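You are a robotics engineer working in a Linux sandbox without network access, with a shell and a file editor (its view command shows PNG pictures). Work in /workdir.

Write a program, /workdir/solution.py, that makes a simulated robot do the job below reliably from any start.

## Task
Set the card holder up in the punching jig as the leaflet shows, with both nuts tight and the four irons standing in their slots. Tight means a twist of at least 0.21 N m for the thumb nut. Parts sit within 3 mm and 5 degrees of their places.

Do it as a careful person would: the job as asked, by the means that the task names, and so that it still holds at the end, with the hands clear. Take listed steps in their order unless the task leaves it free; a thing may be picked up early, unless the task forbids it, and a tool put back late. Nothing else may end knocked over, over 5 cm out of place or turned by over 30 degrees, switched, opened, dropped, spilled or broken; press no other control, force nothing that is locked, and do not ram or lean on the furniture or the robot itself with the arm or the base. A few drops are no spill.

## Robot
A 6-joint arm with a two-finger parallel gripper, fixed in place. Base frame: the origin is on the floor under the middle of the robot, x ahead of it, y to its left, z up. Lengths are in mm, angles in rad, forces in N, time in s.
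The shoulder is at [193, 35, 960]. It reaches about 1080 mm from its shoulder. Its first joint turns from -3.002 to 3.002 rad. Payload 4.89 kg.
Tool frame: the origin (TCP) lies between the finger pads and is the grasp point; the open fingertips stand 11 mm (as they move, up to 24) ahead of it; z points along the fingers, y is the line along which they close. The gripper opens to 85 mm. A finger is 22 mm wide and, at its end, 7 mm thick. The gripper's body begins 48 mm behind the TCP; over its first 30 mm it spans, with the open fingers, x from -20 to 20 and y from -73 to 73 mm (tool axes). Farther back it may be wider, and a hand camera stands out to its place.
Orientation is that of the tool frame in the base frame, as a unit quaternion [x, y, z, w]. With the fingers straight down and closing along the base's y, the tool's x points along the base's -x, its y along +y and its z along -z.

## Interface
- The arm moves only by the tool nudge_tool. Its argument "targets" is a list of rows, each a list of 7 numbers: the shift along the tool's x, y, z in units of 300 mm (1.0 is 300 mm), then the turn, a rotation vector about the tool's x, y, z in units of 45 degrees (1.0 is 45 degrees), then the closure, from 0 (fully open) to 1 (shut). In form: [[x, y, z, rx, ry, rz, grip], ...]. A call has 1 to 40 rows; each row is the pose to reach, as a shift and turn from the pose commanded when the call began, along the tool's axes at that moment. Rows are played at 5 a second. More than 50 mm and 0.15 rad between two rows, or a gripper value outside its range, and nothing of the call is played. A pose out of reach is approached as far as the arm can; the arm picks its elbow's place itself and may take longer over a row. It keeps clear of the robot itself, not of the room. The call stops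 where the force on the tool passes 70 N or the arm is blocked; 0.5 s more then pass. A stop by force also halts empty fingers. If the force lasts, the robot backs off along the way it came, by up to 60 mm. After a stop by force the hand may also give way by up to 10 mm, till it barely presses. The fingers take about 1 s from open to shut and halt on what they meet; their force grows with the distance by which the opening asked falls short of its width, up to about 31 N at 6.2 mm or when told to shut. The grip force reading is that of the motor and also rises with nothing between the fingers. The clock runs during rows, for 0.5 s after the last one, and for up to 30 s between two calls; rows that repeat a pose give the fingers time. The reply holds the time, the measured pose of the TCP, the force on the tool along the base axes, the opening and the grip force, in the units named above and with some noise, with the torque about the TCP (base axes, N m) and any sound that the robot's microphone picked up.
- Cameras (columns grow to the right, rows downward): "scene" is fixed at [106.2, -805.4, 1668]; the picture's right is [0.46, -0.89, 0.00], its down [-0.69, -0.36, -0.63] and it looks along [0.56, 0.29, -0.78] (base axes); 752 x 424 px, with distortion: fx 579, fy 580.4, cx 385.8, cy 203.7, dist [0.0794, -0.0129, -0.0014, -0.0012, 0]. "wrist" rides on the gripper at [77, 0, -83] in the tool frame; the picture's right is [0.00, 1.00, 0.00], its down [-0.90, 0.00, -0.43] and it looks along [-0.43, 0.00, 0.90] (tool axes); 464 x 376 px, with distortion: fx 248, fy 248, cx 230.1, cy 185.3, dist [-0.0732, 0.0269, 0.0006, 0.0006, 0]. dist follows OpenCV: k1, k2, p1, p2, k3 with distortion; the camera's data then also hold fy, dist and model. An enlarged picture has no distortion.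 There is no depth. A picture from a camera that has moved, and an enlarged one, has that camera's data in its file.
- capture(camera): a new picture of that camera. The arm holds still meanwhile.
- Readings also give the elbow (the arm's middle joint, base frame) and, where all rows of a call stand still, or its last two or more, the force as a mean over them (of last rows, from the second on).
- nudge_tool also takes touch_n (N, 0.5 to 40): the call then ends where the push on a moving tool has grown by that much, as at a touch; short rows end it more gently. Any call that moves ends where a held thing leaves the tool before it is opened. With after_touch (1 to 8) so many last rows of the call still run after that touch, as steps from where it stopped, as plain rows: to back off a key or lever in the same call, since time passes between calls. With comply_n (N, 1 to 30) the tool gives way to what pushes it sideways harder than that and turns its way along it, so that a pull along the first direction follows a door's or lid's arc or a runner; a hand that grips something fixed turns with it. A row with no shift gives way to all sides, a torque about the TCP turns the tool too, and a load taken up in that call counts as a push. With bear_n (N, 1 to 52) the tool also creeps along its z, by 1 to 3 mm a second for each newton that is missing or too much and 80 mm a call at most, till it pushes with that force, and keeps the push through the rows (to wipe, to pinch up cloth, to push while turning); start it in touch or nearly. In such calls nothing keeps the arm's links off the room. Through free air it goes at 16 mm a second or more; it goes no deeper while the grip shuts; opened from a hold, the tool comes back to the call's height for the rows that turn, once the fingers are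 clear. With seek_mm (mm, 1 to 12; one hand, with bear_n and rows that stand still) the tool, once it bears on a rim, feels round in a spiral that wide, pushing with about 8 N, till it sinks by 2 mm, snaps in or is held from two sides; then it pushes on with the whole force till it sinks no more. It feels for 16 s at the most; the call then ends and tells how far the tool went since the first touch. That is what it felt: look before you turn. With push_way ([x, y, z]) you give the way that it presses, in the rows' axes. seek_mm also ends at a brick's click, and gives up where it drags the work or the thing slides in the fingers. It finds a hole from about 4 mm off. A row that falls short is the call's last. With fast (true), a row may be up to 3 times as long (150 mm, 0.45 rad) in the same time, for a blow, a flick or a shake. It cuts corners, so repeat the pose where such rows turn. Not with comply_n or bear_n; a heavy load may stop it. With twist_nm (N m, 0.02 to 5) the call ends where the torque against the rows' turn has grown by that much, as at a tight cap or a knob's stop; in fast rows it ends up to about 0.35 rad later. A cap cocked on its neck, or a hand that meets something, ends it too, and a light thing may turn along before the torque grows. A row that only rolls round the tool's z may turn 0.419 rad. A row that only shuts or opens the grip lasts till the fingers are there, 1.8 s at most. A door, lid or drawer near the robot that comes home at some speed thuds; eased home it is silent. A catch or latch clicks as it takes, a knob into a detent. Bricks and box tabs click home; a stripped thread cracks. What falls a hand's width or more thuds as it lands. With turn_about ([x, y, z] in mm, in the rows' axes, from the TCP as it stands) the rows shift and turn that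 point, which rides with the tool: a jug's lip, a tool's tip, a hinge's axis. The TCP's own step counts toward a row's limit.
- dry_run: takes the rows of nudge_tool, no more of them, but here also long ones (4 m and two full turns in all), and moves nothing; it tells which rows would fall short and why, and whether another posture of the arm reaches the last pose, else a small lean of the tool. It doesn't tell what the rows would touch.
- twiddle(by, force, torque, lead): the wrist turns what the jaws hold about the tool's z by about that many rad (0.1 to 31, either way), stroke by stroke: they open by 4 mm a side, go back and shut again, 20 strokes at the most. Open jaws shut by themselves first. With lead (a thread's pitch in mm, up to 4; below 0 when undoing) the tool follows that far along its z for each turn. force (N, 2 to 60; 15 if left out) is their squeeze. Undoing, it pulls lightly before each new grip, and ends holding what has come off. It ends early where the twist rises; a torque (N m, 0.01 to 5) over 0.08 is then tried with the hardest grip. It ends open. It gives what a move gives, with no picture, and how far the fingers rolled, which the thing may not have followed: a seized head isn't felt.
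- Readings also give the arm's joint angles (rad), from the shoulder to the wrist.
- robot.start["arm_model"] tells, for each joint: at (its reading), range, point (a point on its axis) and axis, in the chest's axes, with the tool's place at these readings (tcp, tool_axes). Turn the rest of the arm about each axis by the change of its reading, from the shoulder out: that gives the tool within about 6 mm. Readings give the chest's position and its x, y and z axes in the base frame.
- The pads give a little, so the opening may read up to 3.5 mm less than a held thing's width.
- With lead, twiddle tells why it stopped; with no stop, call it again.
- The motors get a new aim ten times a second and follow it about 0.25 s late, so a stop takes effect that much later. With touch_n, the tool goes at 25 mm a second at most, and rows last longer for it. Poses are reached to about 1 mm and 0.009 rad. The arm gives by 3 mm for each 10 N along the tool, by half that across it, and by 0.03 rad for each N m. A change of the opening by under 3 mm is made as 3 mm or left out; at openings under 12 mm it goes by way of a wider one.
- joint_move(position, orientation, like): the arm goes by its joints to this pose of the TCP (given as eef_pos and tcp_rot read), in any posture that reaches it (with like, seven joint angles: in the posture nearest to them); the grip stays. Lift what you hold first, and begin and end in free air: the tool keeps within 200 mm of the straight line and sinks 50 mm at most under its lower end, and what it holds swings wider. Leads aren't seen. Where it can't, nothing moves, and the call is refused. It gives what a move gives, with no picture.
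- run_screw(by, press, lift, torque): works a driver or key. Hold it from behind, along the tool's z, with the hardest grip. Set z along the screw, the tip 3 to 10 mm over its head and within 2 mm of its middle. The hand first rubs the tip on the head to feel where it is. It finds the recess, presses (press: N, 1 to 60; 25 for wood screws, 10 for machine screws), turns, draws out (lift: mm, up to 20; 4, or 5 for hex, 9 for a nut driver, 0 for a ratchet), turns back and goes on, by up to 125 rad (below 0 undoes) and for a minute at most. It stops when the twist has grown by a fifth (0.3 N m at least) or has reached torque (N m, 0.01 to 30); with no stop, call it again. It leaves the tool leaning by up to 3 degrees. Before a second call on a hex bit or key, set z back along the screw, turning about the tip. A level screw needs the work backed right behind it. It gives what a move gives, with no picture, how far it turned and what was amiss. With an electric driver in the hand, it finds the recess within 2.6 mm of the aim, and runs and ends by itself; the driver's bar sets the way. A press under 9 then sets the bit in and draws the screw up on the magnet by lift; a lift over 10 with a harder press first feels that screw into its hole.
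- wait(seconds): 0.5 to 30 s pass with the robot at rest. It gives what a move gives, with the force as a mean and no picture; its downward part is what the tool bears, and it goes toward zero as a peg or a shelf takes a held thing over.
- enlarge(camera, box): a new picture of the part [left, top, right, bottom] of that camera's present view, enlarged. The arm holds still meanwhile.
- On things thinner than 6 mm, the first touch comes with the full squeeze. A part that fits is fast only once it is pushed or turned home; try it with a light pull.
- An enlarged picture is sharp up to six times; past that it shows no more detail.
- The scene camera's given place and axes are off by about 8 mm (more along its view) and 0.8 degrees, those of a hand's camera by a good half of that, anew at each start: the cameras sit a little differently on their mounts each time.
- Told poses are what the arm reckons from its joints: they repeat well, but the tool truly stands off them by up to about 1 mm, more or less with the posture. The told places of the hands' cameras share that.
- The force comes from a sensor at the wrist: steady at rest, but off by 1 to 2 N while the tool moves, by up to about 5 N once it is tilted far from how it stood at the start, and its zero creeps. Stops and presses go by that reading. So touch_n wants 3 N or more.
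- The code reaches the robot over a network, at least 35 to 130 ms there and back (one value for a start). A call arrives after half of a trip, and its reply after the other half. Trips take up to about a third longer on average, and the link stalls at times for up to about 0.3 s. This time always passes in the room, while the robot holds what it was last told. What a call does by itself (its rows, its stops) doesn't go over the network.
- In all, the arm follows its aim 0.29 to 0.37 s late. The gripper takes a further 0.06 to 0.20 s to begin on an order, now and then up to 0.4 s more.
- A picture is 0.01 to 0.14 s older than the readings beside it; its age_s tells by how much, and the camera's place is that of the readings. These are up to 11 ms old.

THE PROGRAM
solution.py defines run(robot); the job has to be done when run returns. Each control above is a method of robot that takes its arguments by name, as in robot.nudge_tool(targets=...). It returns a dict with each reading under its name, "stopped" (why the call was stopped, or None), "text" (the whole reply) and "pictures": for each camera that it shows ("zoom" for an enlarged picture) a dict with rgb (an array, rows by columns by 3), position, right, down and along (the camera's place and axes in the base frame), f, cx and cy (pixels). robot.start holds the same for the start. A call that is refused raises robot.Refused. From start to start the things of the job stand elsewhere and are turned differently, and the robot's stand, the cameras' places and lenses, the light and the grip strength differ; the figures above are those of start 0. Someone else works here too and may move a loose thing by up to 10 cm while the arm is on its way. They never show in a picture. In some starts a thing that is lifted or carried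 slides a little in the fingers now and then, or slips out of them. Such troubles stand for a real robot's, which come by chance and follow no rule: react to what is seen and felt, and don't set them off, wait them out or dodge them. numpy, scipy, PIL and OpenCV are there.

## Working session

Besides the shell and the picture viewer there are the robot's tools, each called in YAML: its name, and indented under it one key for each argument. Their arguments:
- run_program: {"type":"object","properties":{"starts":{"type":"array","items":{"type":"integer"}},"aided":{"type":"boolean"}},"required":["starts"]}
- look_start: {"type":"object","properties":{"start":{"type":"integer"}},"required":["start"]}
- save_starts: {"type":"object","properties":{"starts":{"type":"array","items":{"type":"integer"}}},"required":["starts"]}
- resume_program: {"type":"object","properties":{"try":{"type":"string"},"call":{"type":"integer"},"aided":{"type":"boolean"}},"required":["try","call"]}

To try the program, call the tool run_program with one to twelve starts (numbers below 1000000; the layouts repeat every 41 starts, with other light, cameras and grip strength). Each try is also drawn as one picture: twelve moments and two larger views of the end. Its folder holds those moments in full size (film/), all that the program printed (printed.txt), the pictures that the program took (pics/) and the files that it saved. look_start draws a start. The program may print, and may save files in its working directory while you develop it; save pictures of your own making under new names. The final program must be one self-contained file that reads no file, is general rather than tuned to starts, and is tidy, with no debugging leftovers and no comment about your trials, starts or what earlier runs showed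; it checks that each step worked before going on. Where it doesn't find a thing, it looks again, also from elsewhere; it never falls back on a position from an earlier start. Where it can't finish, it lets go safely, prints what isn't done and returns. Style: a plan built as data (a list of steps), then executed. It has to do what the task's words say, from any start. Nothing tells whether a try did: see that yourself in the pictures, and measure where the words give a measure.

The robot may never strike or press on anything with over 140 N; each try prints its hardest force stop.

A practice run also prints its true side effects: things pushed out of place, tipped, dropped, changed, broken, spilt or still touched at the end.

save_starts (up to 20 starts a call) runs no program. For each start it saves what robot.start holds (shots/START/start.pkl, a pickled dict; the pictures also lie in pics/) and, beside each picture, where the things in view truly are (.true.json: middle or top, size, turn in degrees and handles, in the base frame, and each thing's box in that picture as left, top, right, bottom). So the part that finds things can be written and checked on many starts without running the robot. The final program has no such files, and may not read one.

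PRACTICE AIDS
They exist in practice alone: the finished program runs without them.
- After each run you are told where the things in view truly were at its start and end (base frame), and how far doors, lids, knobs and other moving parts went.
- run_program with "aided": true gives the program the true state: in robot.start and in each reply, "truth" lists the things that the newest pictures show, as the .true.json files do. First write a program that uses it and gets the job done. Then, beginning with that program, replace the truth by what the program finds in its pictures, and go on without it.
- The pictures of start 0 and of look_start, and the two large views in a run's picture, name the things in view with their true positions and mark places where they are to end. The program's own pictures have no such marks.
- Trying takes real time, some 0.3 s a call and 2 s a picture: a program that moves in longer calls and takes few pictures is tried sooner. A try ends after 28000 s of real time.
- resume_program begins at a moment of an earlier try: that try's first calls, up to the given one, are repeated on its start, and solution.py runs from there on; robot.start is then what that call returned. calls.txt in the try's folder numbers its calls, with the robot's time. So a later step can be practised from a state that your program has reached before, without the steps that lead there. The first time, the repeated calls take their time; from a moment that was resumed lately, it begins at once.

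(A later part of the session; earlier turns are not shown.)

```bash
cd /workdir && ls && wc -l src/*.py && cat src/a_*.py src/b_*.py
```

```text
dev
pics
runs
shots
solution.py
src
start0
tmp
   83 src/a_head.py
  177 src/b_arm.py
  218 src/c_eye.py
   93 src/d_search.py
  267 src/e_things.py
  329 src/f_bench.py
  391 src/g_work.py
 1558 total
"""Set the card holder up in the punching jig, in the order that the leaflet shows.

Lengths are in mm and angles in rad. A pose is a 4x4 matrix. A part's frame lies in the
middle of its top face, with x along its long side and z up.
"""
import math
from contextlib import suppress
from dataclasses import dataclass, replace
from functools import lru_cache
from itertools import product

import cv2
import numpy as np
from scipy.ndimage import gaussian_filter1d
from scipy.spatial.distance import cdist
from scipy.spatial.transform import Rotation


class Trouble(Exception):
    """A step did not work as it should."""


# ---------------------------------------------------------------- geometry

UP = np.array([0.0, 0.0, 1.0])


def wrap(angle, period=2 * math.pi):
    return (angle + period / 2) % period - period / 2


def unit(vectors):
    return vectors / (np.linalg.norm(vectors, axis=-1, keepdims=True) + 1e-12)


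def turned(vector):
    return cv2.Rodrigues(np.asarray(vector, float))[0]


def turn_of(matrix):
    return Rotation.from_matrix(matrix).as_rotvec()


def frame(place, axes):
    pose = np.eye(4)
    pose[:3, :3], pose[:3, 3] = axes, place
    return pose


def level(x, y, z, yaw=0.0):
    return frame((x, y, z), turned((0, 0, yaw)))


def carry(pose, points):
    return np.asarray(points, float) @ pose[:3, :3].T + pose[:3, 3]


def yaw_of(pose):
    return math.atan2(pose[1, 0], pose[0, 0])


def tilt_of(pose):
    return math.acos(min(1.0, pose[2, 2]))


def stepped(pose, step):
    """The pose, shifted along and turned about its own axes."""
    return pose @ frame(step[:3], turned(step[3:]))


def upright(pose, depth):
    """The pose, set upright about the point so far down its axis."""
    return level(*(carry(pose, (0, 0, -depth)) + depth * UP), yaw_of(pose))


def seen_from(base, pose):
    return np.linalg.inv(base) @ pose


def apart(a, b):
    """Level distance between two poses."""
    return float(np.linalg.norm(a[:2, 3] - b[:2, 3]))


# ---------------------------------------------------------------- the arm

FINGERS_DOWN = frame((0, 0, 0), np.diag([-1.0, 1.0, -1.0]))
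FULL_GAP = 85.0
CAMERA_PLACE = (77, 0, -83)     # in the tool's frame
FELL_SHORT = "it fell short"
WRIST_RANGE = 2.95
WRIST_BACK, WRIST_LINK, STRETCH = 242.0, 100.0, 810.0


def tip_reach(gap):
    """How far the fingertips stand ahead of the TCP at this opening."""
    return float(np.interp(gap, (0, 15, 30, 50, 60, 70.4, 78, 85), (24, 24.2, 23.7, 21.2, 19.1, 16.2, 13.6, 10.9)))


def tool_at(place, yaw, lean=0.0):
    """Fingers down, or leaning the way of yaw; the hand camera stands behind the TCP and looks that way."""
    return stepped(level(*place, yaw), (0, 0, 0, 0, -lean, 0)) @ FINGERS_DOWN


def heading(tool):
    return math.atan2(-tool[0, 1], tool[1, 1])


def lean_of(tool):
    return math.acos(min(1.0, -tool[2, 2]))


def raised(pose, height):
    return level(0, 0, height) @ pose


def at_height(pose, z):
    return raised(pose, z - pose[2, 3])


class Arm:
    """Moves to poses in the base frame. Rows count from the commanded pose, which is not
    told, so a small Kalman filter keeps track of it from the measured ones."""

    SCATTER = np.diag([0.35 ** 2] * 2 + [0.6 ** 2] + [0.003 ** 2] * 3)

    def __init__(self, robot):
        self.robot = robot
        model = robot.start["arm_model"]
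        self.axis = np.array(model["point"][0][:2]) + robot.start["chest position"][:2]
        self.shoulder_z = robot.start["chest position"][2]
        self.side = abs(np.dot(np.subtract(model["tcp"], model["point"][0]), model["axis"][1]))
        self.opening = robot.start["finger_gap"]
        self.lost_at = None
        self.read(robot.start)
        self.resync()

    def read(self, reply):
        self.reply = reply
        self.pose = frame(reply["eef_pos"], Rotation.from_quat(reply["tcp_rot"]).as_matrix())
        self.gap = reply["finger_gap"]
        self.twist = reply["moment"][2]
        self.joints = reply["joint angles"]
        return reply

    def resync(self):
        self.aim, self.doubt = self.pose.copy(), 4 * self.SCATTER

    def polar(self, place):
        x, y = np.asarray(place)[:2] - self.axis
        return math.hypot(x, y), math.atan2(y, x)

    def shoulder_turn(self, place):
        radius, bearing = self.polar(place)
        return bearing - math.asin(min(1.0, self.side / radius))

    def wrist(self, tool):
        """The middles of the wrist's outer and inner joint, and the inner one's axis."""
        outer = carry(tool, (0, 0, -WRIST_BACK))
        turn = self.shoulder_turn(outer)
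        across = np.array([-math.sin(turn), math.cos(turn), 0])
        return outer, outer - WRIST_LINK * unit(np.cross(tool[:3, 2], across)), across

    def wrist_turn(self, tool):
        return math.atan2(*self.wrist(tool)[2] @ tool[:3, :2])

    def ceiling(self, tool):
        """The greatest height at which the arm reaches this place with the tool turned so."""
        _, inner, across = self.wrist(at_height(tool, 0))
        out = (inner[:2] - self.axis) @ (across[1], -across[0])
        return self.shoulder_z - inner[2] + math.sqrt(STRETCH ** 2 - out ** 2) if 150 < out < STRETCH else 0.0

    def reaches(self, tool):
        return tool[2, 3] < self.ceiling(tool) and abs(self.wrist_turn(tool)) < WRIST_RANGE

    def path(self, goal, stride):
        """Poses from the present aim to the goal: round the robot, and with the wrist in its range."""
        start = self.aim
        (r0, b0), (r1, b1) = self.polar(start[:3, 3]), self.polar(goal[:3, 3])
        b1 = b0 + wrap(b1 - b0)
        wrist_now = self.joints[6] + wrap(self.wrist_turn(start) - self.joints[6])
        swing = wrap(self.shoulder_turn(goal[:3, 3]) - self.shoulder_turn(start[:3, 3])) - self.wrist_turn(goal) + wrist_now
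        swing += wrap(heading(goal) - heading(start) - swing)
        rest = turn_of((turned((0, 0, swing)) @ start[:3, :3]).T @ goal[:3, :3])
        length = math.hypot(r1 - r0, max(r0, r1) * (b1 - b0), goal[2, 3] - start[2, 3])
        count = max(1, math.ceil(length / stride), math.ceil((abs(swing) + np.linalg.norm(rest)) / 0.14))
        shares = np.arange(1, count + 1) / count
        if count > 1 and stride > 15:
            shares = np.r_[0.4 / count, shares[:-1], 1 - 0.3 / count, 1]
        poses = []
        for s in shares:
            radius, bearing = r0 + s * (r1 - r0), b0 + s * (b1 - b0)
            place = (*(self.axis + radius * np.array([math.cos(bearing), math.sin(bearing)])),
                     start[2, 3] + s * (goal[2, 3] - start[2, 3]))
            poses.append(frame(place, turned((0, 0, s * swing)) @ start[:3, :3] @ turned(s * rest)))
        return poses

    def play(self, poses, **options):
        """One call of rows. Returns why it stopped, or None."""
        start, closure = self.aim, min(1.0, max(0.0, 1 - self.opening / FULL_GAP))
        rows = [[*map(float, step[:3, 3] / 300), *map(float, turn_of(step[:3, :3]) / (math.pi / 4)), closure]
                for step in (seen_from(start, pose) for pose in poses)]
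        why = self.read(self.robot.nudge_tool(targets=rows, **options))["stopped"]
        way = poses[-1][:3, 3] - start[:3, 3]
        if why and "left the tool" in why:
            self.lost_at = self.pose
        if why and "row's line" in why and 0 < np.linalg.norm(way) and np.allclose(start[:3, :3], poses[-1][:3, :3], atol=0.01):
            way = way / np.linalg.norm(way)
            self.aim = frame(start[:3, 3] + way * (way @ (self.pose - start)[:3, 3]), start[:3, :3])
            self.doubt[:3, :3] += np.outer(way, way)
        elif why or set(options) - {"touch_n"}:
            self.resync()
        elif np.linalg.norm((self.pose - poses[-1])[:3, 3]) > 5:
            self.resync()
            why = FELL_SHORT
        else:
            self.aim = poses[-1]
            if not options and any(apart(pose, start) > 1.5 or abs(pose[2, 0] - start[2, 0]) + abs(pose[2, 1] - start[2, 1]) > 0.01 for pose in poses):
                self.track(way)
        return why

    def track(self, way):
        lever = np.eye(6)
        lever[:3, 3:] = np.cross(np.eye(3), way).T
        doubt = lever @ self.doubt @ lever.T + 0.01 * self.SCATTER
        gain = doubt @ np.linalg.inv(doubt + self.SCATTER)
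        step = gain @ np.r_[(self.pose - self.aim)[:3, 3], turn_of(self.pose[:3, :3] @ self.aim[:3, :3].T)]
        self.aim = frame(self.aim[:3, 3] + step[:3], turned(step[3:]) @ self.aim[:3, :3])
        self.doubt = (np.eye(6) - gain) @ doubt

    def move(self, *goals, stride=40.0, **options):
        """Go through the goals in turn. Returns why the arm stopped short, or None."""
        for goal in goals:
            poses = self.path(goal, stride)
            size = 40 if np.allclose(goal[:3, :3], self.aim[:3, :3], atol=0.5) and len(poses) < 39 else 20
            for first in range(0, len(poses), size):
                part = poses[first:first + size]
                why = self.play(part + part[-1:], **options)
                if why:
                    return why
        return None

    def settle(self, goal, point, within):
        """The arm comes to rest up to a millimetre off its aim, and elsewhere after each little nod.
        Nod until this point of the tool stands over its place at the goal."""
        for count in range(12):
            if np.linalg.norm((carry(goal, point) - carry(self.pose, point))[:2]) < within + 0.02 * count:
                return
            nod = stepped(goal, (0, 0, 0, 0.02 * math.cos(2.4 * count), 0.02 * math.sin(2.4 * count), 0))
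            self.play([nod, nod, goal, goal])

    def fingers(self, opening):
        self.opening = opening
        return self.play([self.aim] * 3)

    def twiddle(self, **options):
        why = self.read(self.robot.twiddle(**options))["stopped"]
        self.opening = self.gap
        self.resync()
        return why
```

```bash
cd /workdir && cat src/g_*.py
```

```text
# ---------------------------------------------------------------- the work

TRIES = 8
# Attempts to seat a part: the push, and how far the aim is shifted ahead of the camera and aside.
PROBES = ((5, 0, 0), (7, 0, 0), (7, 1.3, 0), (7, -1.3, 0), (7, 0, 1.1), (7, 0, -1.1), (9, 2.7, 0), (9, -2.7, 0), (9, 4.1, 0), (9, -4.1, 0))


class Worker(Bench):
    """The steps of the plan."""

    # -------- choosing grasps

    def unease(self, tool, gap, tops, sweep=(0,)):
        """Small for an upright pose with room round the hand and with the wrist near its middle."""
        if not self.arm.reaches(raised(tool, 70)) or abs(tool[2, 1]) > 0.45:
            return 100.0
        worst = 0.0
        for each in (tool @ level(0, 0, 0, turn) for turn in sweep):
            points = self.hand(each, gap)
            upper = points[(points - each[:3, 3]) @ each[:3, 2] < -40]
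            room = min(clearance(points, tops, 5), upper[:, 2].min() - self.table - 8)
            worst = max(worst, 0.5 * max(0, 16 - room) + 0.2 * self.arm.wrist_turn(each) ** 2)
        return worst + 3 * lean_of(tool) ** 2

    def seats(self, step):
        seat = self.places[JIG] @ (self.plate_shift if step.kind.is_iron() else np.eye(4)) @ step.seat
        return [seat @ level(0, 0, 0, turn) for turn in np.arange(0, 6, step.kind.period or math.pi)]

    def spare_seats(self, part):
        """Where the pad lay there is room to put a part down: an iron flat, a nut nearer to upright than it is."""
        kind = part.kind
        spot = self.places[LEATHER_TRAY] @ level(*PAD.homes[0][:2], TRAY_FLOOR - LEATHER_TRAY.height)
        falls = kind.falls if kind.is_iron() else [(1.75 if tilt_of(part.pose) > 2.2 else 0, 0)]
        rolls = (0, math.pi) if kind.falls and falls[0][0] else (0,)
        return [spot @ level(0, 0, 0, yaw) @ kind.resting(tilt, roll + more)
                for yaw in np.arange(0, 6, math.pi if kind.period else math.pi / 4) for tilt, roll in falls for more in rolls]

    def landing(self, kind, seats, hold, but=None):
        """The easiest of these seats for a part that is held so, after its unease."""
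        def unease(tool):
            sweep = (-1.2, 0, 1.2) if kind is NUT and lean_of(tool) < 0.1 else (0,)
            return self.unease(tool, kind.grip.release, self.obstacles(but, on_jig=lean_of(tool) > STEEP), sweep)

        return min(((unease(seat @ np.linalg.inv(hold)), seat) for seat in seats), key=lambda pair: pair[0])

    def best_grasp(self, part, seats):
        """The easiest pose of the tool for taking the part to one of these seats, after its unease."""
        kind, grip = part.kind, part.kind.grip
        tops, close_by = self.obstacles(but=part), self.surroundings(part)
        turns = np.arange(0, 6.2, math.pi if kind.period or 0.5 < tilt_of(part.pose) < 2.6 else math.pi / 12)
        shifts = (0, -8, 8, -16, 16) if part.astray and kind.tray is LEATHER_TRAY else (0,)
        if fallen(part.pose):
            rounds, shifts = [np.arange(-1.05, 0.7, 0.15)], (0, -9, 9, 18, 30) if kind.is_iron() else (0,)
        else:
            rounds = [(-0.45, 0.45)] if part.astray and kind.height < 3 else [(lean,) for lean in (0, 0.12, 0.24, 0.36, 0.48)]
        best, landings = (math.inf, None), {}
        for leans in rounds:
            for lean, turn, shift in product(leans, turns, shifts):
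                tool = part.grasp(turn, lean, shift)
                hold = part.hold(tool)
                unease = (self.unease(tool, grip.opening, tops) + 12 * abs(lean) * (not fallen(part.pose)) + 0.1 * abs(shift)
                          + 0.1 * abs(wrap(heading(tool) - heading(self.arm.aim))))
                if part.astray and unease < best[0]:
                    unease += 4 * max(0, 3 - clearance(carry(tool, fingertip_points(grip.opening, grip.width)), close_by, 2))
                    unease += 8 * sum(apart(tool, each) < 6 and abs(tool[:3, 1] @ each[:3, 1]) > 0.9 for each in part.blocked)
                if unease < best[0]:
                    key = tuple(hold.round(1).flat)
                    landings[key] = landings.get(key) or self.landing(kind, seats, hold, but=part)
                    best = min(best, (unease + landings[key][0], tool), key=lambda pair: pair[0])
            if best[0] < 5:
                break
        return best

    # -------- taking

    def approach(self, part, tool):
        """Hover over the part and see it. Returns the tool's pose for the grasp, or None if the part is no longer there."""
        arm, kind, was = self.arm, part.kind, part.pose
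        arm.opening = kind.grip.opening
        if fallen(was):
            self.travel(raised(tool, 35))
            return tool
        hover, over_irons = raised(tool, kind.grip.depth + 32), self.table + 160
        if kind.tray is IRON_TRAY and hover[2, 3] < over_irons - 20 and not part.astray:
            self.travel(at_height(hover, over_irons))
            if self.tray_has_moved(kind.tray):
                return None
        self.travel(hover)
        if arm.aim[2, 3] > hover[2, 3] + 1 and clearance(self.hand(hover, arm.opening), self.obstacles(but=part), 5) > 8:
            self.move(hover, stride=8, touch_n=5)
        view = self.look(carry(was, kind.outline.points), 8)
        pose, share = locate([view], kind.outline, was, kind.slop(), 14, 0.2 if kind.period else 0)
        if share > kind.sure - 0.1 * part.astray:
            part.pose = upright(pose, kind.neck) if kind.sway else pose
            return part.pose @ seen_from(was, tool) if apart(pose, was) < 8 else None
        if part.astray or not self.tray_has_moved(kind.tray):
            part.lost_near = was
        return None

    def descend(self, tool, within, spare=0.0):
        """Bring the open fingers down to this pose, or onto what lies at most so far above it."""
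        arm = self.arm
        way = UP - tool[:3, 1] * tool[2, 1]
        over = level(*(way * (arm.aim[2, 3] - tool[2, 3]) / way[2])) @ tool
        self.move(over, stride=10)
        arm.settle(over, (0, 0, 20), within)
        met = arm.move(level(*(way * (spare + 3))) @ tool, stride=4, touch_n=6) if spare else None
        met = met or arm.move(tool, stride=1.5 if spare else 4, touch_n=3 if spare else 6)
        if met and arm.pose[2, 3] > tool[2, 3] + spare:
            raise Trouble("the fingers met something on their way down")

    def grips(self, kind):
        arm, width = self.arm, kind.grip.width
        return arm.lost_at is None and max(width - 4.2, 0.85 * width, arm.opening + 1) < arm.gap < width + 2.2

    def pick(self, part, tool):
        arm, kind, grip = self.arm, part.kind, part.kind.grip
        part.lost_near, part.blocked = part.pose, (*part.blocked, tool)
        self.descend(tool, 0.6, max(2.5, grip.depth - kind.height + 3) if part.astray else 0)
        arm.lost_at, part.blocked = None, ()
        arm.fingers(max(0.0, grip.width - grip.squeeze))
        if not self.grips(kind):
            raise Trouble(f"the fingers missed the {kind.name}")
        self.loose.remove(part)
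        self.held, self.hold, part.lost_near = part, part.hold(arm.pose), None
        self.move(raised(arm.aim, 32), stride=10)

    def fetch(self, part, step):
        """Take the part. One that has fallen over goes by way of the leather tray if it cannot go straight to its seat."""
        for _ in range(8):
            if part.lost_near is not None:
                self.hunt(part, self.places[JIG] @ step.seat)
                if self.sits(part.pose, step):
                    return
            seats, spare = self.seats(step), self.spare_seats(part)
            unease, tool = self.best_grasp(part, seats)
            relay = fallen(part.pose) and (part.kind is NUT or unease > 5.5 and apart(part.pose, spare[0]) > 120)
            if relay:
                unease, tool = self.best_grasp(part, spare)
            tool = self.approach(part, tool)
            if tool is not None:
                self.pick(part, tool)
                if not relay:
                    return
                self.put_down(spare)
        raise Trouble(f"the {part.kind.name} does not stay in sight")

    # -------- placing

    def see_held(self):
        """Measure how the part sits in the fingers: as it was taken, or else slid down in them.
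        Of one that was taken up lying, the camera can tell little more than the grasp does."""
        arm, kind, guess = self.arm, self.held.kind, self.arm.pose @ self.hold
        shape, steep = kind.shape_in_hand(self.hold), lean_of(self.hold) > STEEP
        views = [self.look(carry(guess, shape.points), 8)]
        about = level(*carry(arm.pose, (0, 0, tip_reach(arm.gap) - kind.grip.depth / 2)), heading(arm.pose))
        tip, turn = 0.004 if kind is WASHER else 0.03, 0.03 if kind.period and not kind.front else 0
        if steep:
            pose, share = refine(views, shape, guess, (0.3, 1, 1, 0.01, 0.006, 0), 2.5, about)
        else:
            pose, share = locate(views, shape, guess, (2, 1, 0.15, tip / 3, tip, turn), 10, 0, about)
            slid, slid_share = refine(views, shape, guess, (0.1, 1, 4, tip / 3, 2 * tip, turn), 4, about)
            ahead = abs((pose - guess)[:3, 3] @ about[:3, 0])
            if slid[2, 3] < guess[2, 3] and slid_share > share + (-0.1 if ahead > 1.4 else 0.2):
                pose, share = slid, slid_share
        if not self.grips(kind) or (share < kind.sure - 0.15 and not steep):
            raise Trouble(f"the {kind.name} is not in the fingers as it should be")
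        if share > SEEN - 0.05:
            self.hold = seen_from(arm.pose, pose)

    def lead_in(self, step):
        """How far over its seat a part first meets its guides."""
        return step.kind.guide + step.kind.height - step.seat[2, 3]

    def bring(self, step):
        """Hold the part just over its guides. Returns the tool's pose that puts it on its seat."""
        arm, lead = self.arm, self.lead_in(step)

        def goal():
            seat, pose = self.landing(self.held.kind, self.seats(step), self.hold)[1], arm.pose @ self.hold
            return seat @ seen_from(upright(pose, step.kind.height) if tilt_of(pose) < 0.02 else pose, arm.pose)

        self.travel_to_jig(lambda: raised(goal(), lead + 10))
        if arm.aim[2, 3] > goal()[2, 3] + lead + 25:
            self.see_held()
            self.move(at_height(goal(), arm.aim[2, 3]), stride=10)
            self.move(raised(goal(), lead + 12), stride=5, touch_n=5)
            self.glance_at_jig()
        self.see_held()
        return goal()

    def insert(self, step, goal, push):
        """Lower the part onto its guides and down them. Returns how far over its seat it came to rest."""
        arm = self.arm
        mouth = raised(goal, self.lead_in(step) + 4)
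        self.move(at_height(goal, max(arm.aim[2, 3], mouth[2, 3])), stride=10)
        if not arm.move(mouth, stride=2.5, touch_n=4):
            arm.settle(mouth, carry(self.hold, (0, 0, -step.kind.height)), 0.22)
            arm.move(raised(goal, -2.5), stride=1.5, touch_n=push)
        if not self.grips(step.kind):
            raise Trouble(f"the {step.kind.name} has left the fingers")
        return arm.pose[2, 3] - goal[2, 3]

    def seat(self, step):
        """Put the held part on its seat. Where it catches, try again a little to one side."""
        for push, ahead, aside in PROBES:
            goal = self.bring(step)
            short = self.insert(step, level(*turned(heading(goal) * UP) @ (ahead, aside, 0)) @ goal, push)
            if short < step.kind.slack:
                return
            self.move(raised(self.arm.aim, max(0, self.lead_in(step) - short) + 8), stride=5)
        raise Trouble(f"the {step.kind.name} does not go onto its seat")

    def lean_iron(self):
        """An iron cannot balance on its tip. Set against one wall of its slot, it stays nearly upright there."""
        across = (self.arm.pose @ self.hold)[:2, 1]
        self.move(level(*2.7 * across, 0) @ self.arm.aim, stride=0.9)

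    def release(self):
        """Open the fingers. Until it is seen again, the part counts as lost."""
        arm, part = self.arm, self.held
        if arm.lost_at is None:
            part.pose = arm.pose @ self.hold
        part.lost_near = part.pose if arm.lost_at is None else arm.lost_at
        self.held = None
        self.loose.insert(0, part)
        arm.fingers(max(part.kind.grip.release, min(FULL_GAP, arm.gap + 4)))
        self.move(raised(arm.aim, part.kind.grip.depth + 32), stride=15)

    def put_down(self, seats):
        arm = self.arm
        goal = self.landing(self.held.kind, seats, self.hold)[1] @ np.linalg.inv(self.hold)
        self.travel(raised(goal, 12))
        if not arm.move(raised(goal, 8), stride=4, touch_n=4):
            arm.move(raised(goal, -4), stride=1.5, touch_n=3)
        self.release()

    def sits(self, pose, step):
        off, (shift, twist) = seen_from(self.places[JIG] @ step.seat, pose), step.kind.play
        return (np.linalg.norm(off[:2, 3]) < shift and abs(off[2, 3]) < 2.5 and tilt_of(off) < 0.15
                and (not step.kind.period or abs(wrap(yaw_of(off), step.kind.period)) < twist))

    def confirm(self, step):
        """See that the part sits in its place. Returns its pose."""
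        kind = step.kind
        if lean_of(self.arm.aim) > STEEP:
            self.travel(self.vantage((self.places[JIG] @ step.seat)[:3, 3], JIG.height + step.seat[2, 3] + 60))
        for _ in range(2):
            seat = self.places[JIG] @ step.seat
            view = self.look(carry(seat, kind.outline.points), 8)
            pose, share = locate([view], kind.outline, seat, kind.slop(), 10, 0)
            if share - tinge(view, kind, pose) > kind.sure - 0.1 and self.sits(pose, step):
                return pose
            self.glance_at_jig()
        raise Trouble(f"the {kind.name} does not sit in its place")

    def lay(self, step):
        part = self.held or next(part for part in self.loose if part.kind is step.kind)
        if not self.held:
            self.fetch(part, step)
        if self.held:
            self.seat(step)
            if step.kind.is_iron():
                self.lean_iron()
            self.release()
            part.pose = self.confirm(step)
        if step.kind is PLATE:
            off = seen_from(self.places[JIG] @ step.seat, part.pose)
            self.plate_shift = level(*off[:2, 3], 0, yaw_of(off))
        self.loose.remove(part)
        self.seated.append(step)

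    def smooth(self, step):
        """Feel both ends of a panel. An end that hangs on a stud is stroked off it."""
        self.places[JIG] = self.follow(JIG)[0]
        seat = self.places[JIG] @ step.seat
        for side in (-1, 1):
            if self.feel(carry(seat, (28 * side, -3, 0)), seat[:3, :3] @ (-3 * side, 0, -2.5)) > FLAT:
                raise Trouble(f"the {step.kind.name} does not lie flat")

    # -------- the nuts

    def see_nut(self, step):
        """Hover over a nut on its stud. Returns the tool's pose for turning it, and how far it stands over its seat."""
        self.arm.opening, grasp = NUT.grip.opening, grasp_of(NUT)

        def seat():
            return self.landing(NUT, self.seats(step), np.linalg.inv(grasp))[1]

        self.travel_to_jig(lambda: raised(seat() @ grasp, NUT_RUN + 26))
        views = [self.look(carry(seat(), NUT.outline.points), 12)]
        fits = [refine(views, NUT.outline, raised(seat(), rise), (0.3, 0.3, 4, 0, 0, 0), 3) for rise in (0, NUT_RUN / 2, NUT_RUN)]
        pose, share = max(fits, key=lambda fit: fit[1])
        if share < SEEN:
            raise Trouble("the nut is not on its stud")
        return at_height(seat(), pose[2, 3]) @ grasp, (pose - seat())[2, 3]

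    def spin(self, tool, depth):
        """Turn a nut so far down its stud. Returns why it stopped sooner, or None."""
        self.descend(tool, 0.35)
        return self.arm.twiddle(by=2 * math.pi * min(2.5, depth / THREAD_PITCH), force=15, torque=TIGHT, lead=THREAD_PITCH)

    def run_down(self, step):
        """Turn the nut down until it is about to bear. One that bears before the other is on may rock the plate."""
        for _ in range(8):
            tool, rise = self.see_nut(step)
            if rise < 1.3:
                return
            self.spin(tool, rise)
        raise Trouble("the nut does not go down")

    def screw_home(self, step):
        """Turn the nut on until the twist rises."""
        stopped = None
        for count in range(6):
            tool, rise = self.see_nut(step)
            if rise < 1.5 and (stopped or count > 2):
                return
            stopped = self.spin(tool, 3)
        raise Trouble("the nut does not go home")

    def tighten(self, step):
        """Twist the nut until it answers with the full torque."""
        arm = self.arm
        for _ in range(6):
            tool, rise = self.see_nut(step)
            if rise > 2:
                raise Trouble("the nut stands too high")
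            self.descend(tool, 0.35)
            slack = arm.twist
            arm.fingers(0)
            why = arm.play([arm.aim @ level(0, 0, 0, 0.02 * k) for k in range(1, 31)], twist_nm=TIGHT)
            tight = (why and "torque" in why) or abs(arm.twist - slack) > TIGHT_ENOUGH
            arm.fingers(NUT.grip.opening)
            if tight:
                return self.move(raised(arm.aim, 30), stride=15)
        raise Trouble("the nut does not come tight")

    # -------- the plan

    def put_away(self):
        """Put down what the hand holds: an iron held from above in its holder, anything else in the leather tray."""
        part = self.held
        if part.kind.is_iron() and lean_of(self.hold) < STEEP:
            return self.put_down([part.home, part.home @ level(0, 0, 0, math.pi)])
        self.put_down(self.spare_seats(part if lean_of(self.hold) > STEEP else replace(part, pose=part.home)))

    def recover(self, afresh):
        """Get the hand free after a step went wrong; to start afresh, put down what it holds."""
        arm = self.arm
        if self.held and not self.grips(self.held.kind):
            arm.lost_at = arm.pose if arm.lost_at is None else arm.lost_at
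            return self.release()
        if not self.held and arm.opening < arm.gap + 1:
            arm.fingers(min(FULL_GAP, arm.gap + 8))
        arm.move(raised(arm.aim, 40), stride=10)
        if self.held and afresh:
            self.put_away()

    def perform(self, step):
        """Do a step, trying again where it goes wrong. Returns whether it is done."""
        action = {"survey": lambda _: self.survey(), "lay": self.lay, "start": self.lay, "stand": self.lay,
                  "smooth": self.smooth, "run down": self.run_down, "screw home": self.screw_home, "tighten": self.tighten}[step.action]
        for count in range(TRIES):
            try:
                action(step)
                return True
            except self.setbacks as trouble:
                print(f"{step}: {trouble}")
                with suppress(*self.setbacks):
                    self.recover(afresh=count % 2)
        return False

    def withdraw(self):
        arm = self.arm
        with suppress(*self.setbacks):
            if self.held:
                self.put_away()
        with suppress(self.robot.Refused):
            arm.move(at_height(arm.aim, max(arm.aim[2, 3], min(self.table + 250, arm.ceiling(arm.aim)))), stride=20)


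def run(robot):
    worker = Worker(robot)
    for index, step in enumerate(PLAN):
        if not worker.perform(step):
            print("Not done: " + "; ".join(map(str, PLAN[index:])))
            break
    worker.withdraw()
```

```bash
cd /workdir && cat src/e_*.py
```

```text
# ---------------------------------------------------------------- the things

USUAL_BENCH = 750.0
TRAY_FLOOR = 5.0
STUD = (54.55, -14.0)
STUD_TOP = 36.4
SLEEVE_TOP = 40.1
THREAD_PITCH = 1.25
NUT_TOP = 54.8
NUT_RUN = 8.0           # from resting on the stud to tight
STEEP = 0.55            # a lean of the hand beyond this is for parts that have fallen over
TIGHT = 0.3             # N m that the nuts are given
TIGHT_ENOUGH = 0.245    # N m that will do where the fingers slip first; 0.21 is asked


def patch(half_x, half_y, z, at=(0, 0), spacing=14.0):
    """Points all over a level rectangle."""
    xs, ys = (np.linspace(-half, half, math.ceil(2 * half / spacing) + 1) for half in (half_x, half_y))
    return np.array([(at[0] + x, at[1] + y, z) for x in xs for y in ys])


def relief(*blocks):
    """Close points on the tops of blocks, each given by its middle, half its length and width, and its top."""
    return np.concatenate([patch(half_x, half_y, z, (x, y), 4.0) for x, y, half_x, half_y, z in blocks])


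def rim(half_x, half_y):
    return [block for side in (-1, 1) for block in ((side * (half_x - 2), 0, 2, half_y, 0), (0, side * (half_y - 2), half_x, 2, 0))]


@dataclass(frozen=True, eq=False)
class Fixture:
    """The jig or a tray."""
    name: str
    outline: Outline
    height: float
    score: float        # the least that a true sighting gets
    relief: np.ndarray


@dataclass(frozen=True)
class Grip:
    width: float
    opening: float      # on the way in
    release: float      # on letting go
    depth: float        # of the fingertips under the top face
    squeeze: float = FULL_GAP
    offset: float = 0.0     # along the part's y
    turn: float = 0.0       # of the hand from the part's x


@dataclass(frozen=True, eq=False)
class Kind:
    name: str
    outline: Outline
    half: tuple         # half its length and width
    height: float
    period: float       # the turn after which it is the same again; 0 if it is round
    grip: Grip
    tray: Fixture
    homes: tuple        # where the tray keeps it: x and y, and its top's height over the bench
    slack: float        # how far over its seat it may be let go
    guide: float = STUD_TOP     # the top of what guides it to its seat
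    front: Outline = None       # what the hand camera sees of it in the fingers
    crest: np.ndarray = None    # its highest points
    body: Solid = None          # all of it, if it can fall over
    falls: tuple = ()           # the tilts and rolls at which it then lies
    neck: float = 0.0           # how far under its top it is then gripped
    sway: float = 0.0           # how far it may lean where it stands
    play: tuple = (2.5, 0.07)   # how far it may seem shifted and turned from its seat
    sure: float = 0.4           # the least agreement at which it counts as seen
    warmth: tuple = (-9, 9)     # the range of its log ratio of red to blue

    def top(self):
        return patch(*self.half, 0) if self.crest is None else self.crest

    def hull(self):
        return np.concatenate([self.top(), patch(*self.half, -self.height)])

    def is_iron(self):
        return self.height > 100

    def slop(self):
        """How it may differ from a guess where it stands."""
        return 3, 3, 0.4, self.sway, self.sway, 0.04 if self.period else 0

    def shape(self, pose):
        """What is to be seen of it from above when it lies so."""
        return self.body if fallen(pose) else self.outline

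    def shape_in_hand(self, hold):
        """What is to be seen of it when it is held so."""
        askew = abs(hold[1, 1]) < 0.7 if self.is_iron() else lean_of(hold) > STEEP
        return self.body if askew and self.body else self.front or self.outline

    def resting(self, tilt=0.0, roll=0.0):
        """Its pose from the spot under its middle, with its foot the way of x if it is tilted."""
        pose = stepped(np.eye(4), (0, 0, 0, 0, -tilt, 0)) @ level(0, 0, self.height / 2, roll)
        return raised(pose, -carry(pose, self.body.points if self.body else self.hull())[:, 2].min())


def fallen(pose):
    return tilt_of(pose) > 0.5


def pocket_outline():
    xs = np.linspace(47, -47, 24)
    return joined([line((-50, 19, 0), (-50, -19, 0), 4, 4, 1.5), line((-50, -19, 0), (50, -19, 0), 4, 5, 1.5),
                   line((50, -19, 0), (50, 19, 0), 4, 4, 1.5), curve(np.c_[xs, 15 - 4 * np.cos(xs * math.pi / 50), 0 * xs], 1.5)])


def iron_front(blade):
    """The edges of an iron seen along its blade, of which this is half the width."""
    edges = [((-4, -3.2, 0), (-4, 3.2, 0), 0.8), ((-4, -1.2, -60), (-4, 1.2, -60), 0.6), ((-blade, -1.2, -70.3), (-blade, 1.2, -70.3), 0.6)]
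    for side in (-1, 1):
        edges += [((-4, 4 * side, -37), (-4, 4 * side, -55), 2), ((-4, 3.8 * side, -57.5), (-4, 2.4 * side, -65), 1.5),
                  ((-blade, 1.8 * side, -72), (-blade, 1.8 * side, -92), 2.5)]
    return joined([line(a, b, spacing, face=(-1, 0, 0)) for a, b, spacing in edges]).tinted(*ANY_STEP)


def iron_body(blade):
    return Solid([slabs((4, 4, 0), (4, 4, -56.5), (4, 3.3, -60.5)),
                  slabs((4, 3.3, -60.5), (blade, 1.8, -70.3), (blade, 1.8, -94), (blade - 0.5, 0.5, -104.5))], 2.0, ANY_STEP)


def iron(name, blade, places):
    handle = Solid([slabs((4, 4, -0.8), (4, 4, -36))], 1.2, ANY_STEP, [box(4, 4, 1.2, 0.8, (0, 0, -0.8))], cut=-35)
    return Kind(name, handle, (blade, 4), 105, math.pi,
                Grip(8, 18, 20, 26), IRON_TRAY, tuple((x, -49, 110) for x in places), 3.6, SLEEVE_TOP, iron_front(blade),
                body=iron_body(blade), falls=((math.pi / 2, 0), (math.pi / 2, math.pi / 2)), neck=22, sway=0.04, play=(5, 0.25), sure=0.58,
                warmth=(-9, 0.15))


ANY_STEP = [sign * np.array(tint) for tint in ((0.4, 0.4, 0.4), (1, 0, -1), (1, -1, 0)) for sign in (1, -1)]
BRASS, GREEN, YELLOW = (0, 1.2, -0.6), (0, 0.7, 0), (0, 1, -1)
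SLEEVES = [((side * 45.5, 19, 0), 5.37, 10.47) for side in (-1, 1)] + [((side * 16, -28, 0), 14.45, 5.38) for side in (-1, 1)]
STUD_TOPS = joined([ring(3.4, 16, (side * STUD[0], STUD[1], STUD_TOP - 0.5)) for side in (-1, 1)]).tinted((0.7, 0, 0))

JIG = Fixture("punching jig", box(84.9, 54.9, 4, 5, wall=13).tinted((-1, 1.1, 0)), 14, 0.55,
              relief((0, 0, 85, 55, 0), *((x, y, 3, 3, 23) for x in (-36, 36) for y in (-37, 37)),
                     *((side * STUD[0], STUD[1], 3, 3, STUD_TOP) for side in (-1, 1))))
LEATHER_TRAY = Fixture("leather tray", box(194.3, 64.3, 8, 12, wall=12).tinted((0.5, 0, 0)), 12, 0.77,
                       relief(*rim(194, 64), *((x, 0, 5, 24, 1) for x in (-28, 28)), *((x, 0, 5, 11, 0.5) for x in (97, 153))))
IRON_TRAY = Fixture("iron tray", box(149.3, 79.3, 8, 12, wall=12).tinted((0.5, 0, 0)), 12, 0.77,
                    relief(*rim(149, 79), (-70, 10, 50, 5, -1), (-70, 52, 30, 4, -1), *((x, -45, 4, 4, 1) for x in (-115, -65)),
                           *((x, -49, half, 8, 20) for x, half in ((-15, 12), (30, 16), (75, 12), (120, 16)))))

PAD = Kind("punching pad", joined([box(50, 32, 5, 3, wall=wall) for wall in (0, 10)]).tinted((0, 0, 1)), (50, 32), 10, math.pi,
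           Grip(64, 78, 72, 7.5), LEATHER_TRAY, ((-125, 0, 15),), 3.0, warmth=(-9, 0.35))
BACK = Kind("tan back panel", box(50, 34, 4, 5, wall=1.5).tinted((1, 0, -1)), (50, 34), 2, math.pi,
            Grip(68, 80, 75, 5, squeeze=3), LEATHER_TRAY, ((0, 0, 15),), 2.5, warmth=(0.85, 9))
POCKET = Kind("brown pocket panel", pocket_outline().tinted((0, -1, 0), (1, -1, 0)), (50, 19), 2, 2 * math.pi,
              Grip(31, 48, 36, 4.3, squeeze=3, offset=-3.5), LEATHER_TRAY, ((125, 0, 14.5),), 3.8, warmth=(0.45, 9))
PLATE = Kind("clear guide plate",
             Solid([slabs((x, y, 0), (x, y, -20.6), at=at) for at, x, y in SLEEVES], 2.5, [GREEN, YELLOW],
                   [box(x - 1.72, y - 1.72, 2, 0.7, at).hollow() for at, x, y in SLEEVES]),
             (66, 34), 26.1, 2 * math.pi, Grip(20, 34, 30, 1.5, offset=2, turn=math.pi / 2), IRON_TRAY, ((-70, 30, 35.6),), 3.0,
             crest=np.concatenate([patch(x, y, 0, at) for at, x, y in SLEEVES] + [patch(8, 8, 15.3, (0, 2))]))
WASHER = Kind("fibre washer", ring(9, 32, wall=4).tinted((1, -1.2, 0)), (7, 7), 4, 0,
              Grip(18, 30, 23, 5), IRON_TRAY, ((-115, -45, 17), (-65, -45, 17)), 10.0)
NUT = Kind("thumb nut", joined([ring(13.6, 40), ring(4.45, 16).hollow()]).tinted(BRASS), (11, 11), 31, 0,
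           Grip(28, 40, 40, 12), IRON_TRAY, ((50, 35, 36), (110, 35, 36)), 2.5,
           front=joined([ring(13.6, 40), ring(4.45, 16).hollow(), ring(8, 14, (0, 0, -31), arc=2.4)]).tinted(BRASS),
           body=Solid([drum(13.7, 0, -12), drum(8, -12, -31)], 1.5, [YELLOW]), falls=((1.28, 0), (math.pi, 0)), neck=6, play=(4, 0))
NARROW = iron("narrow stitching iron", 7, (-15, 75))
WIDE = iron("wide stitching iron", 11, (30, 120))
KINDS = (PAD, BACK, POCKET, PLATE, WASHER, NUT, NARROW, WIDE)

# The leaflet leans back behind the iron tray; these points, in that tray's frame, cover it with some room to spare.
LEAFLET = np.array([(x, 95 - 0.2 * x + back, min(265, 1.37 * back) - IRON_TRAY.height)
                    for x in range(-140, 341, 20) for back in range(0, 241, 15)])


@lru_cache(maxsize=None)
def hand_points(gap):
    """Points on the hand and its camera, in the tool's frame."""
    fingers = [patch(half_x, out / 2, z, (0, side * (gap + out) / 2))
               for side in (-1, 1) for half_x, out, z in ((11, 8, tip_reach(gap)), (11, 10, 3), (14, 22, -15), (14, 26, -32))]
    body = [patch(*section) for section in ((20, max(55, gap / 2 + 31), -48), (38, 60, -80), (42, 45, -115), (42, 42, -150))]
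    return np.concatenate(fingers + body + [patch(28, 25, z, (72, 0)) for z in (-62, -100)])


@lru_cache(maxsize=None)
def fingertip_points(*gaps):
    """Close points on the ends of the fingers at these openings, in the tool's frame."""
    return np.concatenate([patch(11, 3.5, tip_reach(gap) - back, (0, side * (gap / 2 + 3.5)), 4.0)
                           for gap in gaps for side in (-1, 1) for back in (0, 8, 16, 24)])


def clearance(points, tops, slack):
    """The least room between these points and the things under these tops."""
    return float(np.maximum(cdist(points[:, :2], tops[:, :2]) - slack, points[:, 2:] - tops[:, 2]).min(initial=99))


@lru_cache(maxsize=None)
def pinch(width, lean, below, above):
    """The leaning tool's pose when its pads reach so far below the origin, and are centred on it up to so far above."""
    tool = tool_at((0, 0, 0), 0, lean)
    pad = carry(tool, [(x, 0, tip_reach(width) - back) for x in range(-11, 12) for back in range(37)])
    lowest = pad[:, 2].min()
    return level(-pad[pad[:, 2] < lowest + below + above, 0].mean(), 0, -below - lowest) @ tool


def grasp_of(kind, turn=0.0, lean=0.0, shift=0.0):
    """The tool's pose in the frame of an upright part, turned, leaning and shifted along the part so."""
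    grip = kind.grip
    return level(shift, grip.offset, 0, grip.turn + turn) @ pinch(grip.width, lean, grip.depth, kind.top()[:, 2].max())


@dataclass(eq=False)
class Part:
    """One of the loose things."""
    kind: Kind
    home: np.ndarray                # its place in the tray
    pose: np.ndarray                # where it was last seen or let go
    astray: bool = False            # it lies elsewhere than at home
    lost_near: np.ndarray = None    # where it went missing, as long as it has to be looked for
    blocked: tuple = ()             # poses of the tool that the fingers could not get down to

    def grasp(self, turn, lean, shift):
        """The tool's pose for taking it."""
        kind, tilt, foot = self.kind, tilt_of(self.pose), -self.pose[:3, 2]
        if not fallen(self.pose):
            return self.pose @ grasp_of(kind, turn, lean, shift)
        neck = carry(self.pose, (0, 0, -kind.neck - shift))
        girth = kind.grip.width / 2 * math.sin(tilt) + kind.neck * max(0.0, -math.cos(tilt))
        return level(*neck, math.atan2(foot[1], foot[0]) + turn) @ pinch(kind.grip.width, lean, min(girth - 1.3, 8), girth)

    def hold(self, tool):
        """Its pose in the frame of the tool that takes it, turned so that its -x side faces the hand camera if that makes no odds."""
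        x, y, _ = -carry(seen_from(self.pose, tool), CAMERA_PLACE)
        turn, period = math.atan2(y, x), self.kind.period
        return seen_from(tool, self.pose @ level(0, 0, 0, turn - wrap(turn, period) if period else turn))


@dataclass(frozen=True, eq=False)
class Step:
    action: str
    kind: Kind = None
    seat: np.ndarray = None     # in the jig's frame
    where: str = ""

    def __str__(self):
        return " ".join(filter(None, (self.action, "the", self.where, self.kind.name if self.kind else "bench")))


def on_stud(side, z):
    return level(side * STUD[0], STUD[1], z, math.pi / 2)


SIDES = (("left", -1), ("right", 1))
PLATE_SEAT = level(0, 0, SLEEVE_TOP)
PLAN = [
    Step("survey"),
    Step("lay", PAD, level(0, 0, 10)),
    Step("lay", BACK, level(0, 0, 12)),
    *(Step(action, POCKET, level(0, -14.4, 14)) for action in ("lay", "smooth")),
    Step("lay", PLATE, PLATE_SEAT),
    *(Step("lay", WASHER, on_stud(side, 23.5), where) for where, side in SIDES),
    *(Step(action, NUT, on_stud(side, NUT_TOP + rise), where)
      for where, side in SIDES for action, rise in (("start", NUT_RUN), ("run down", 1))),
    *(Step(action, NUT, on_stud(side, NUT_TOP), where) for action in ("screw home", "tighten") for where, side in SIDES),
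    *(Step("stand", NARROW, level(side * 45.5, 19, 117, math.pi / 2), where) for where, side in SIDES),
    *(Step("stand", WIDE, level(side * 16, -28, 119), where) for where, side in SIDES),
]
```

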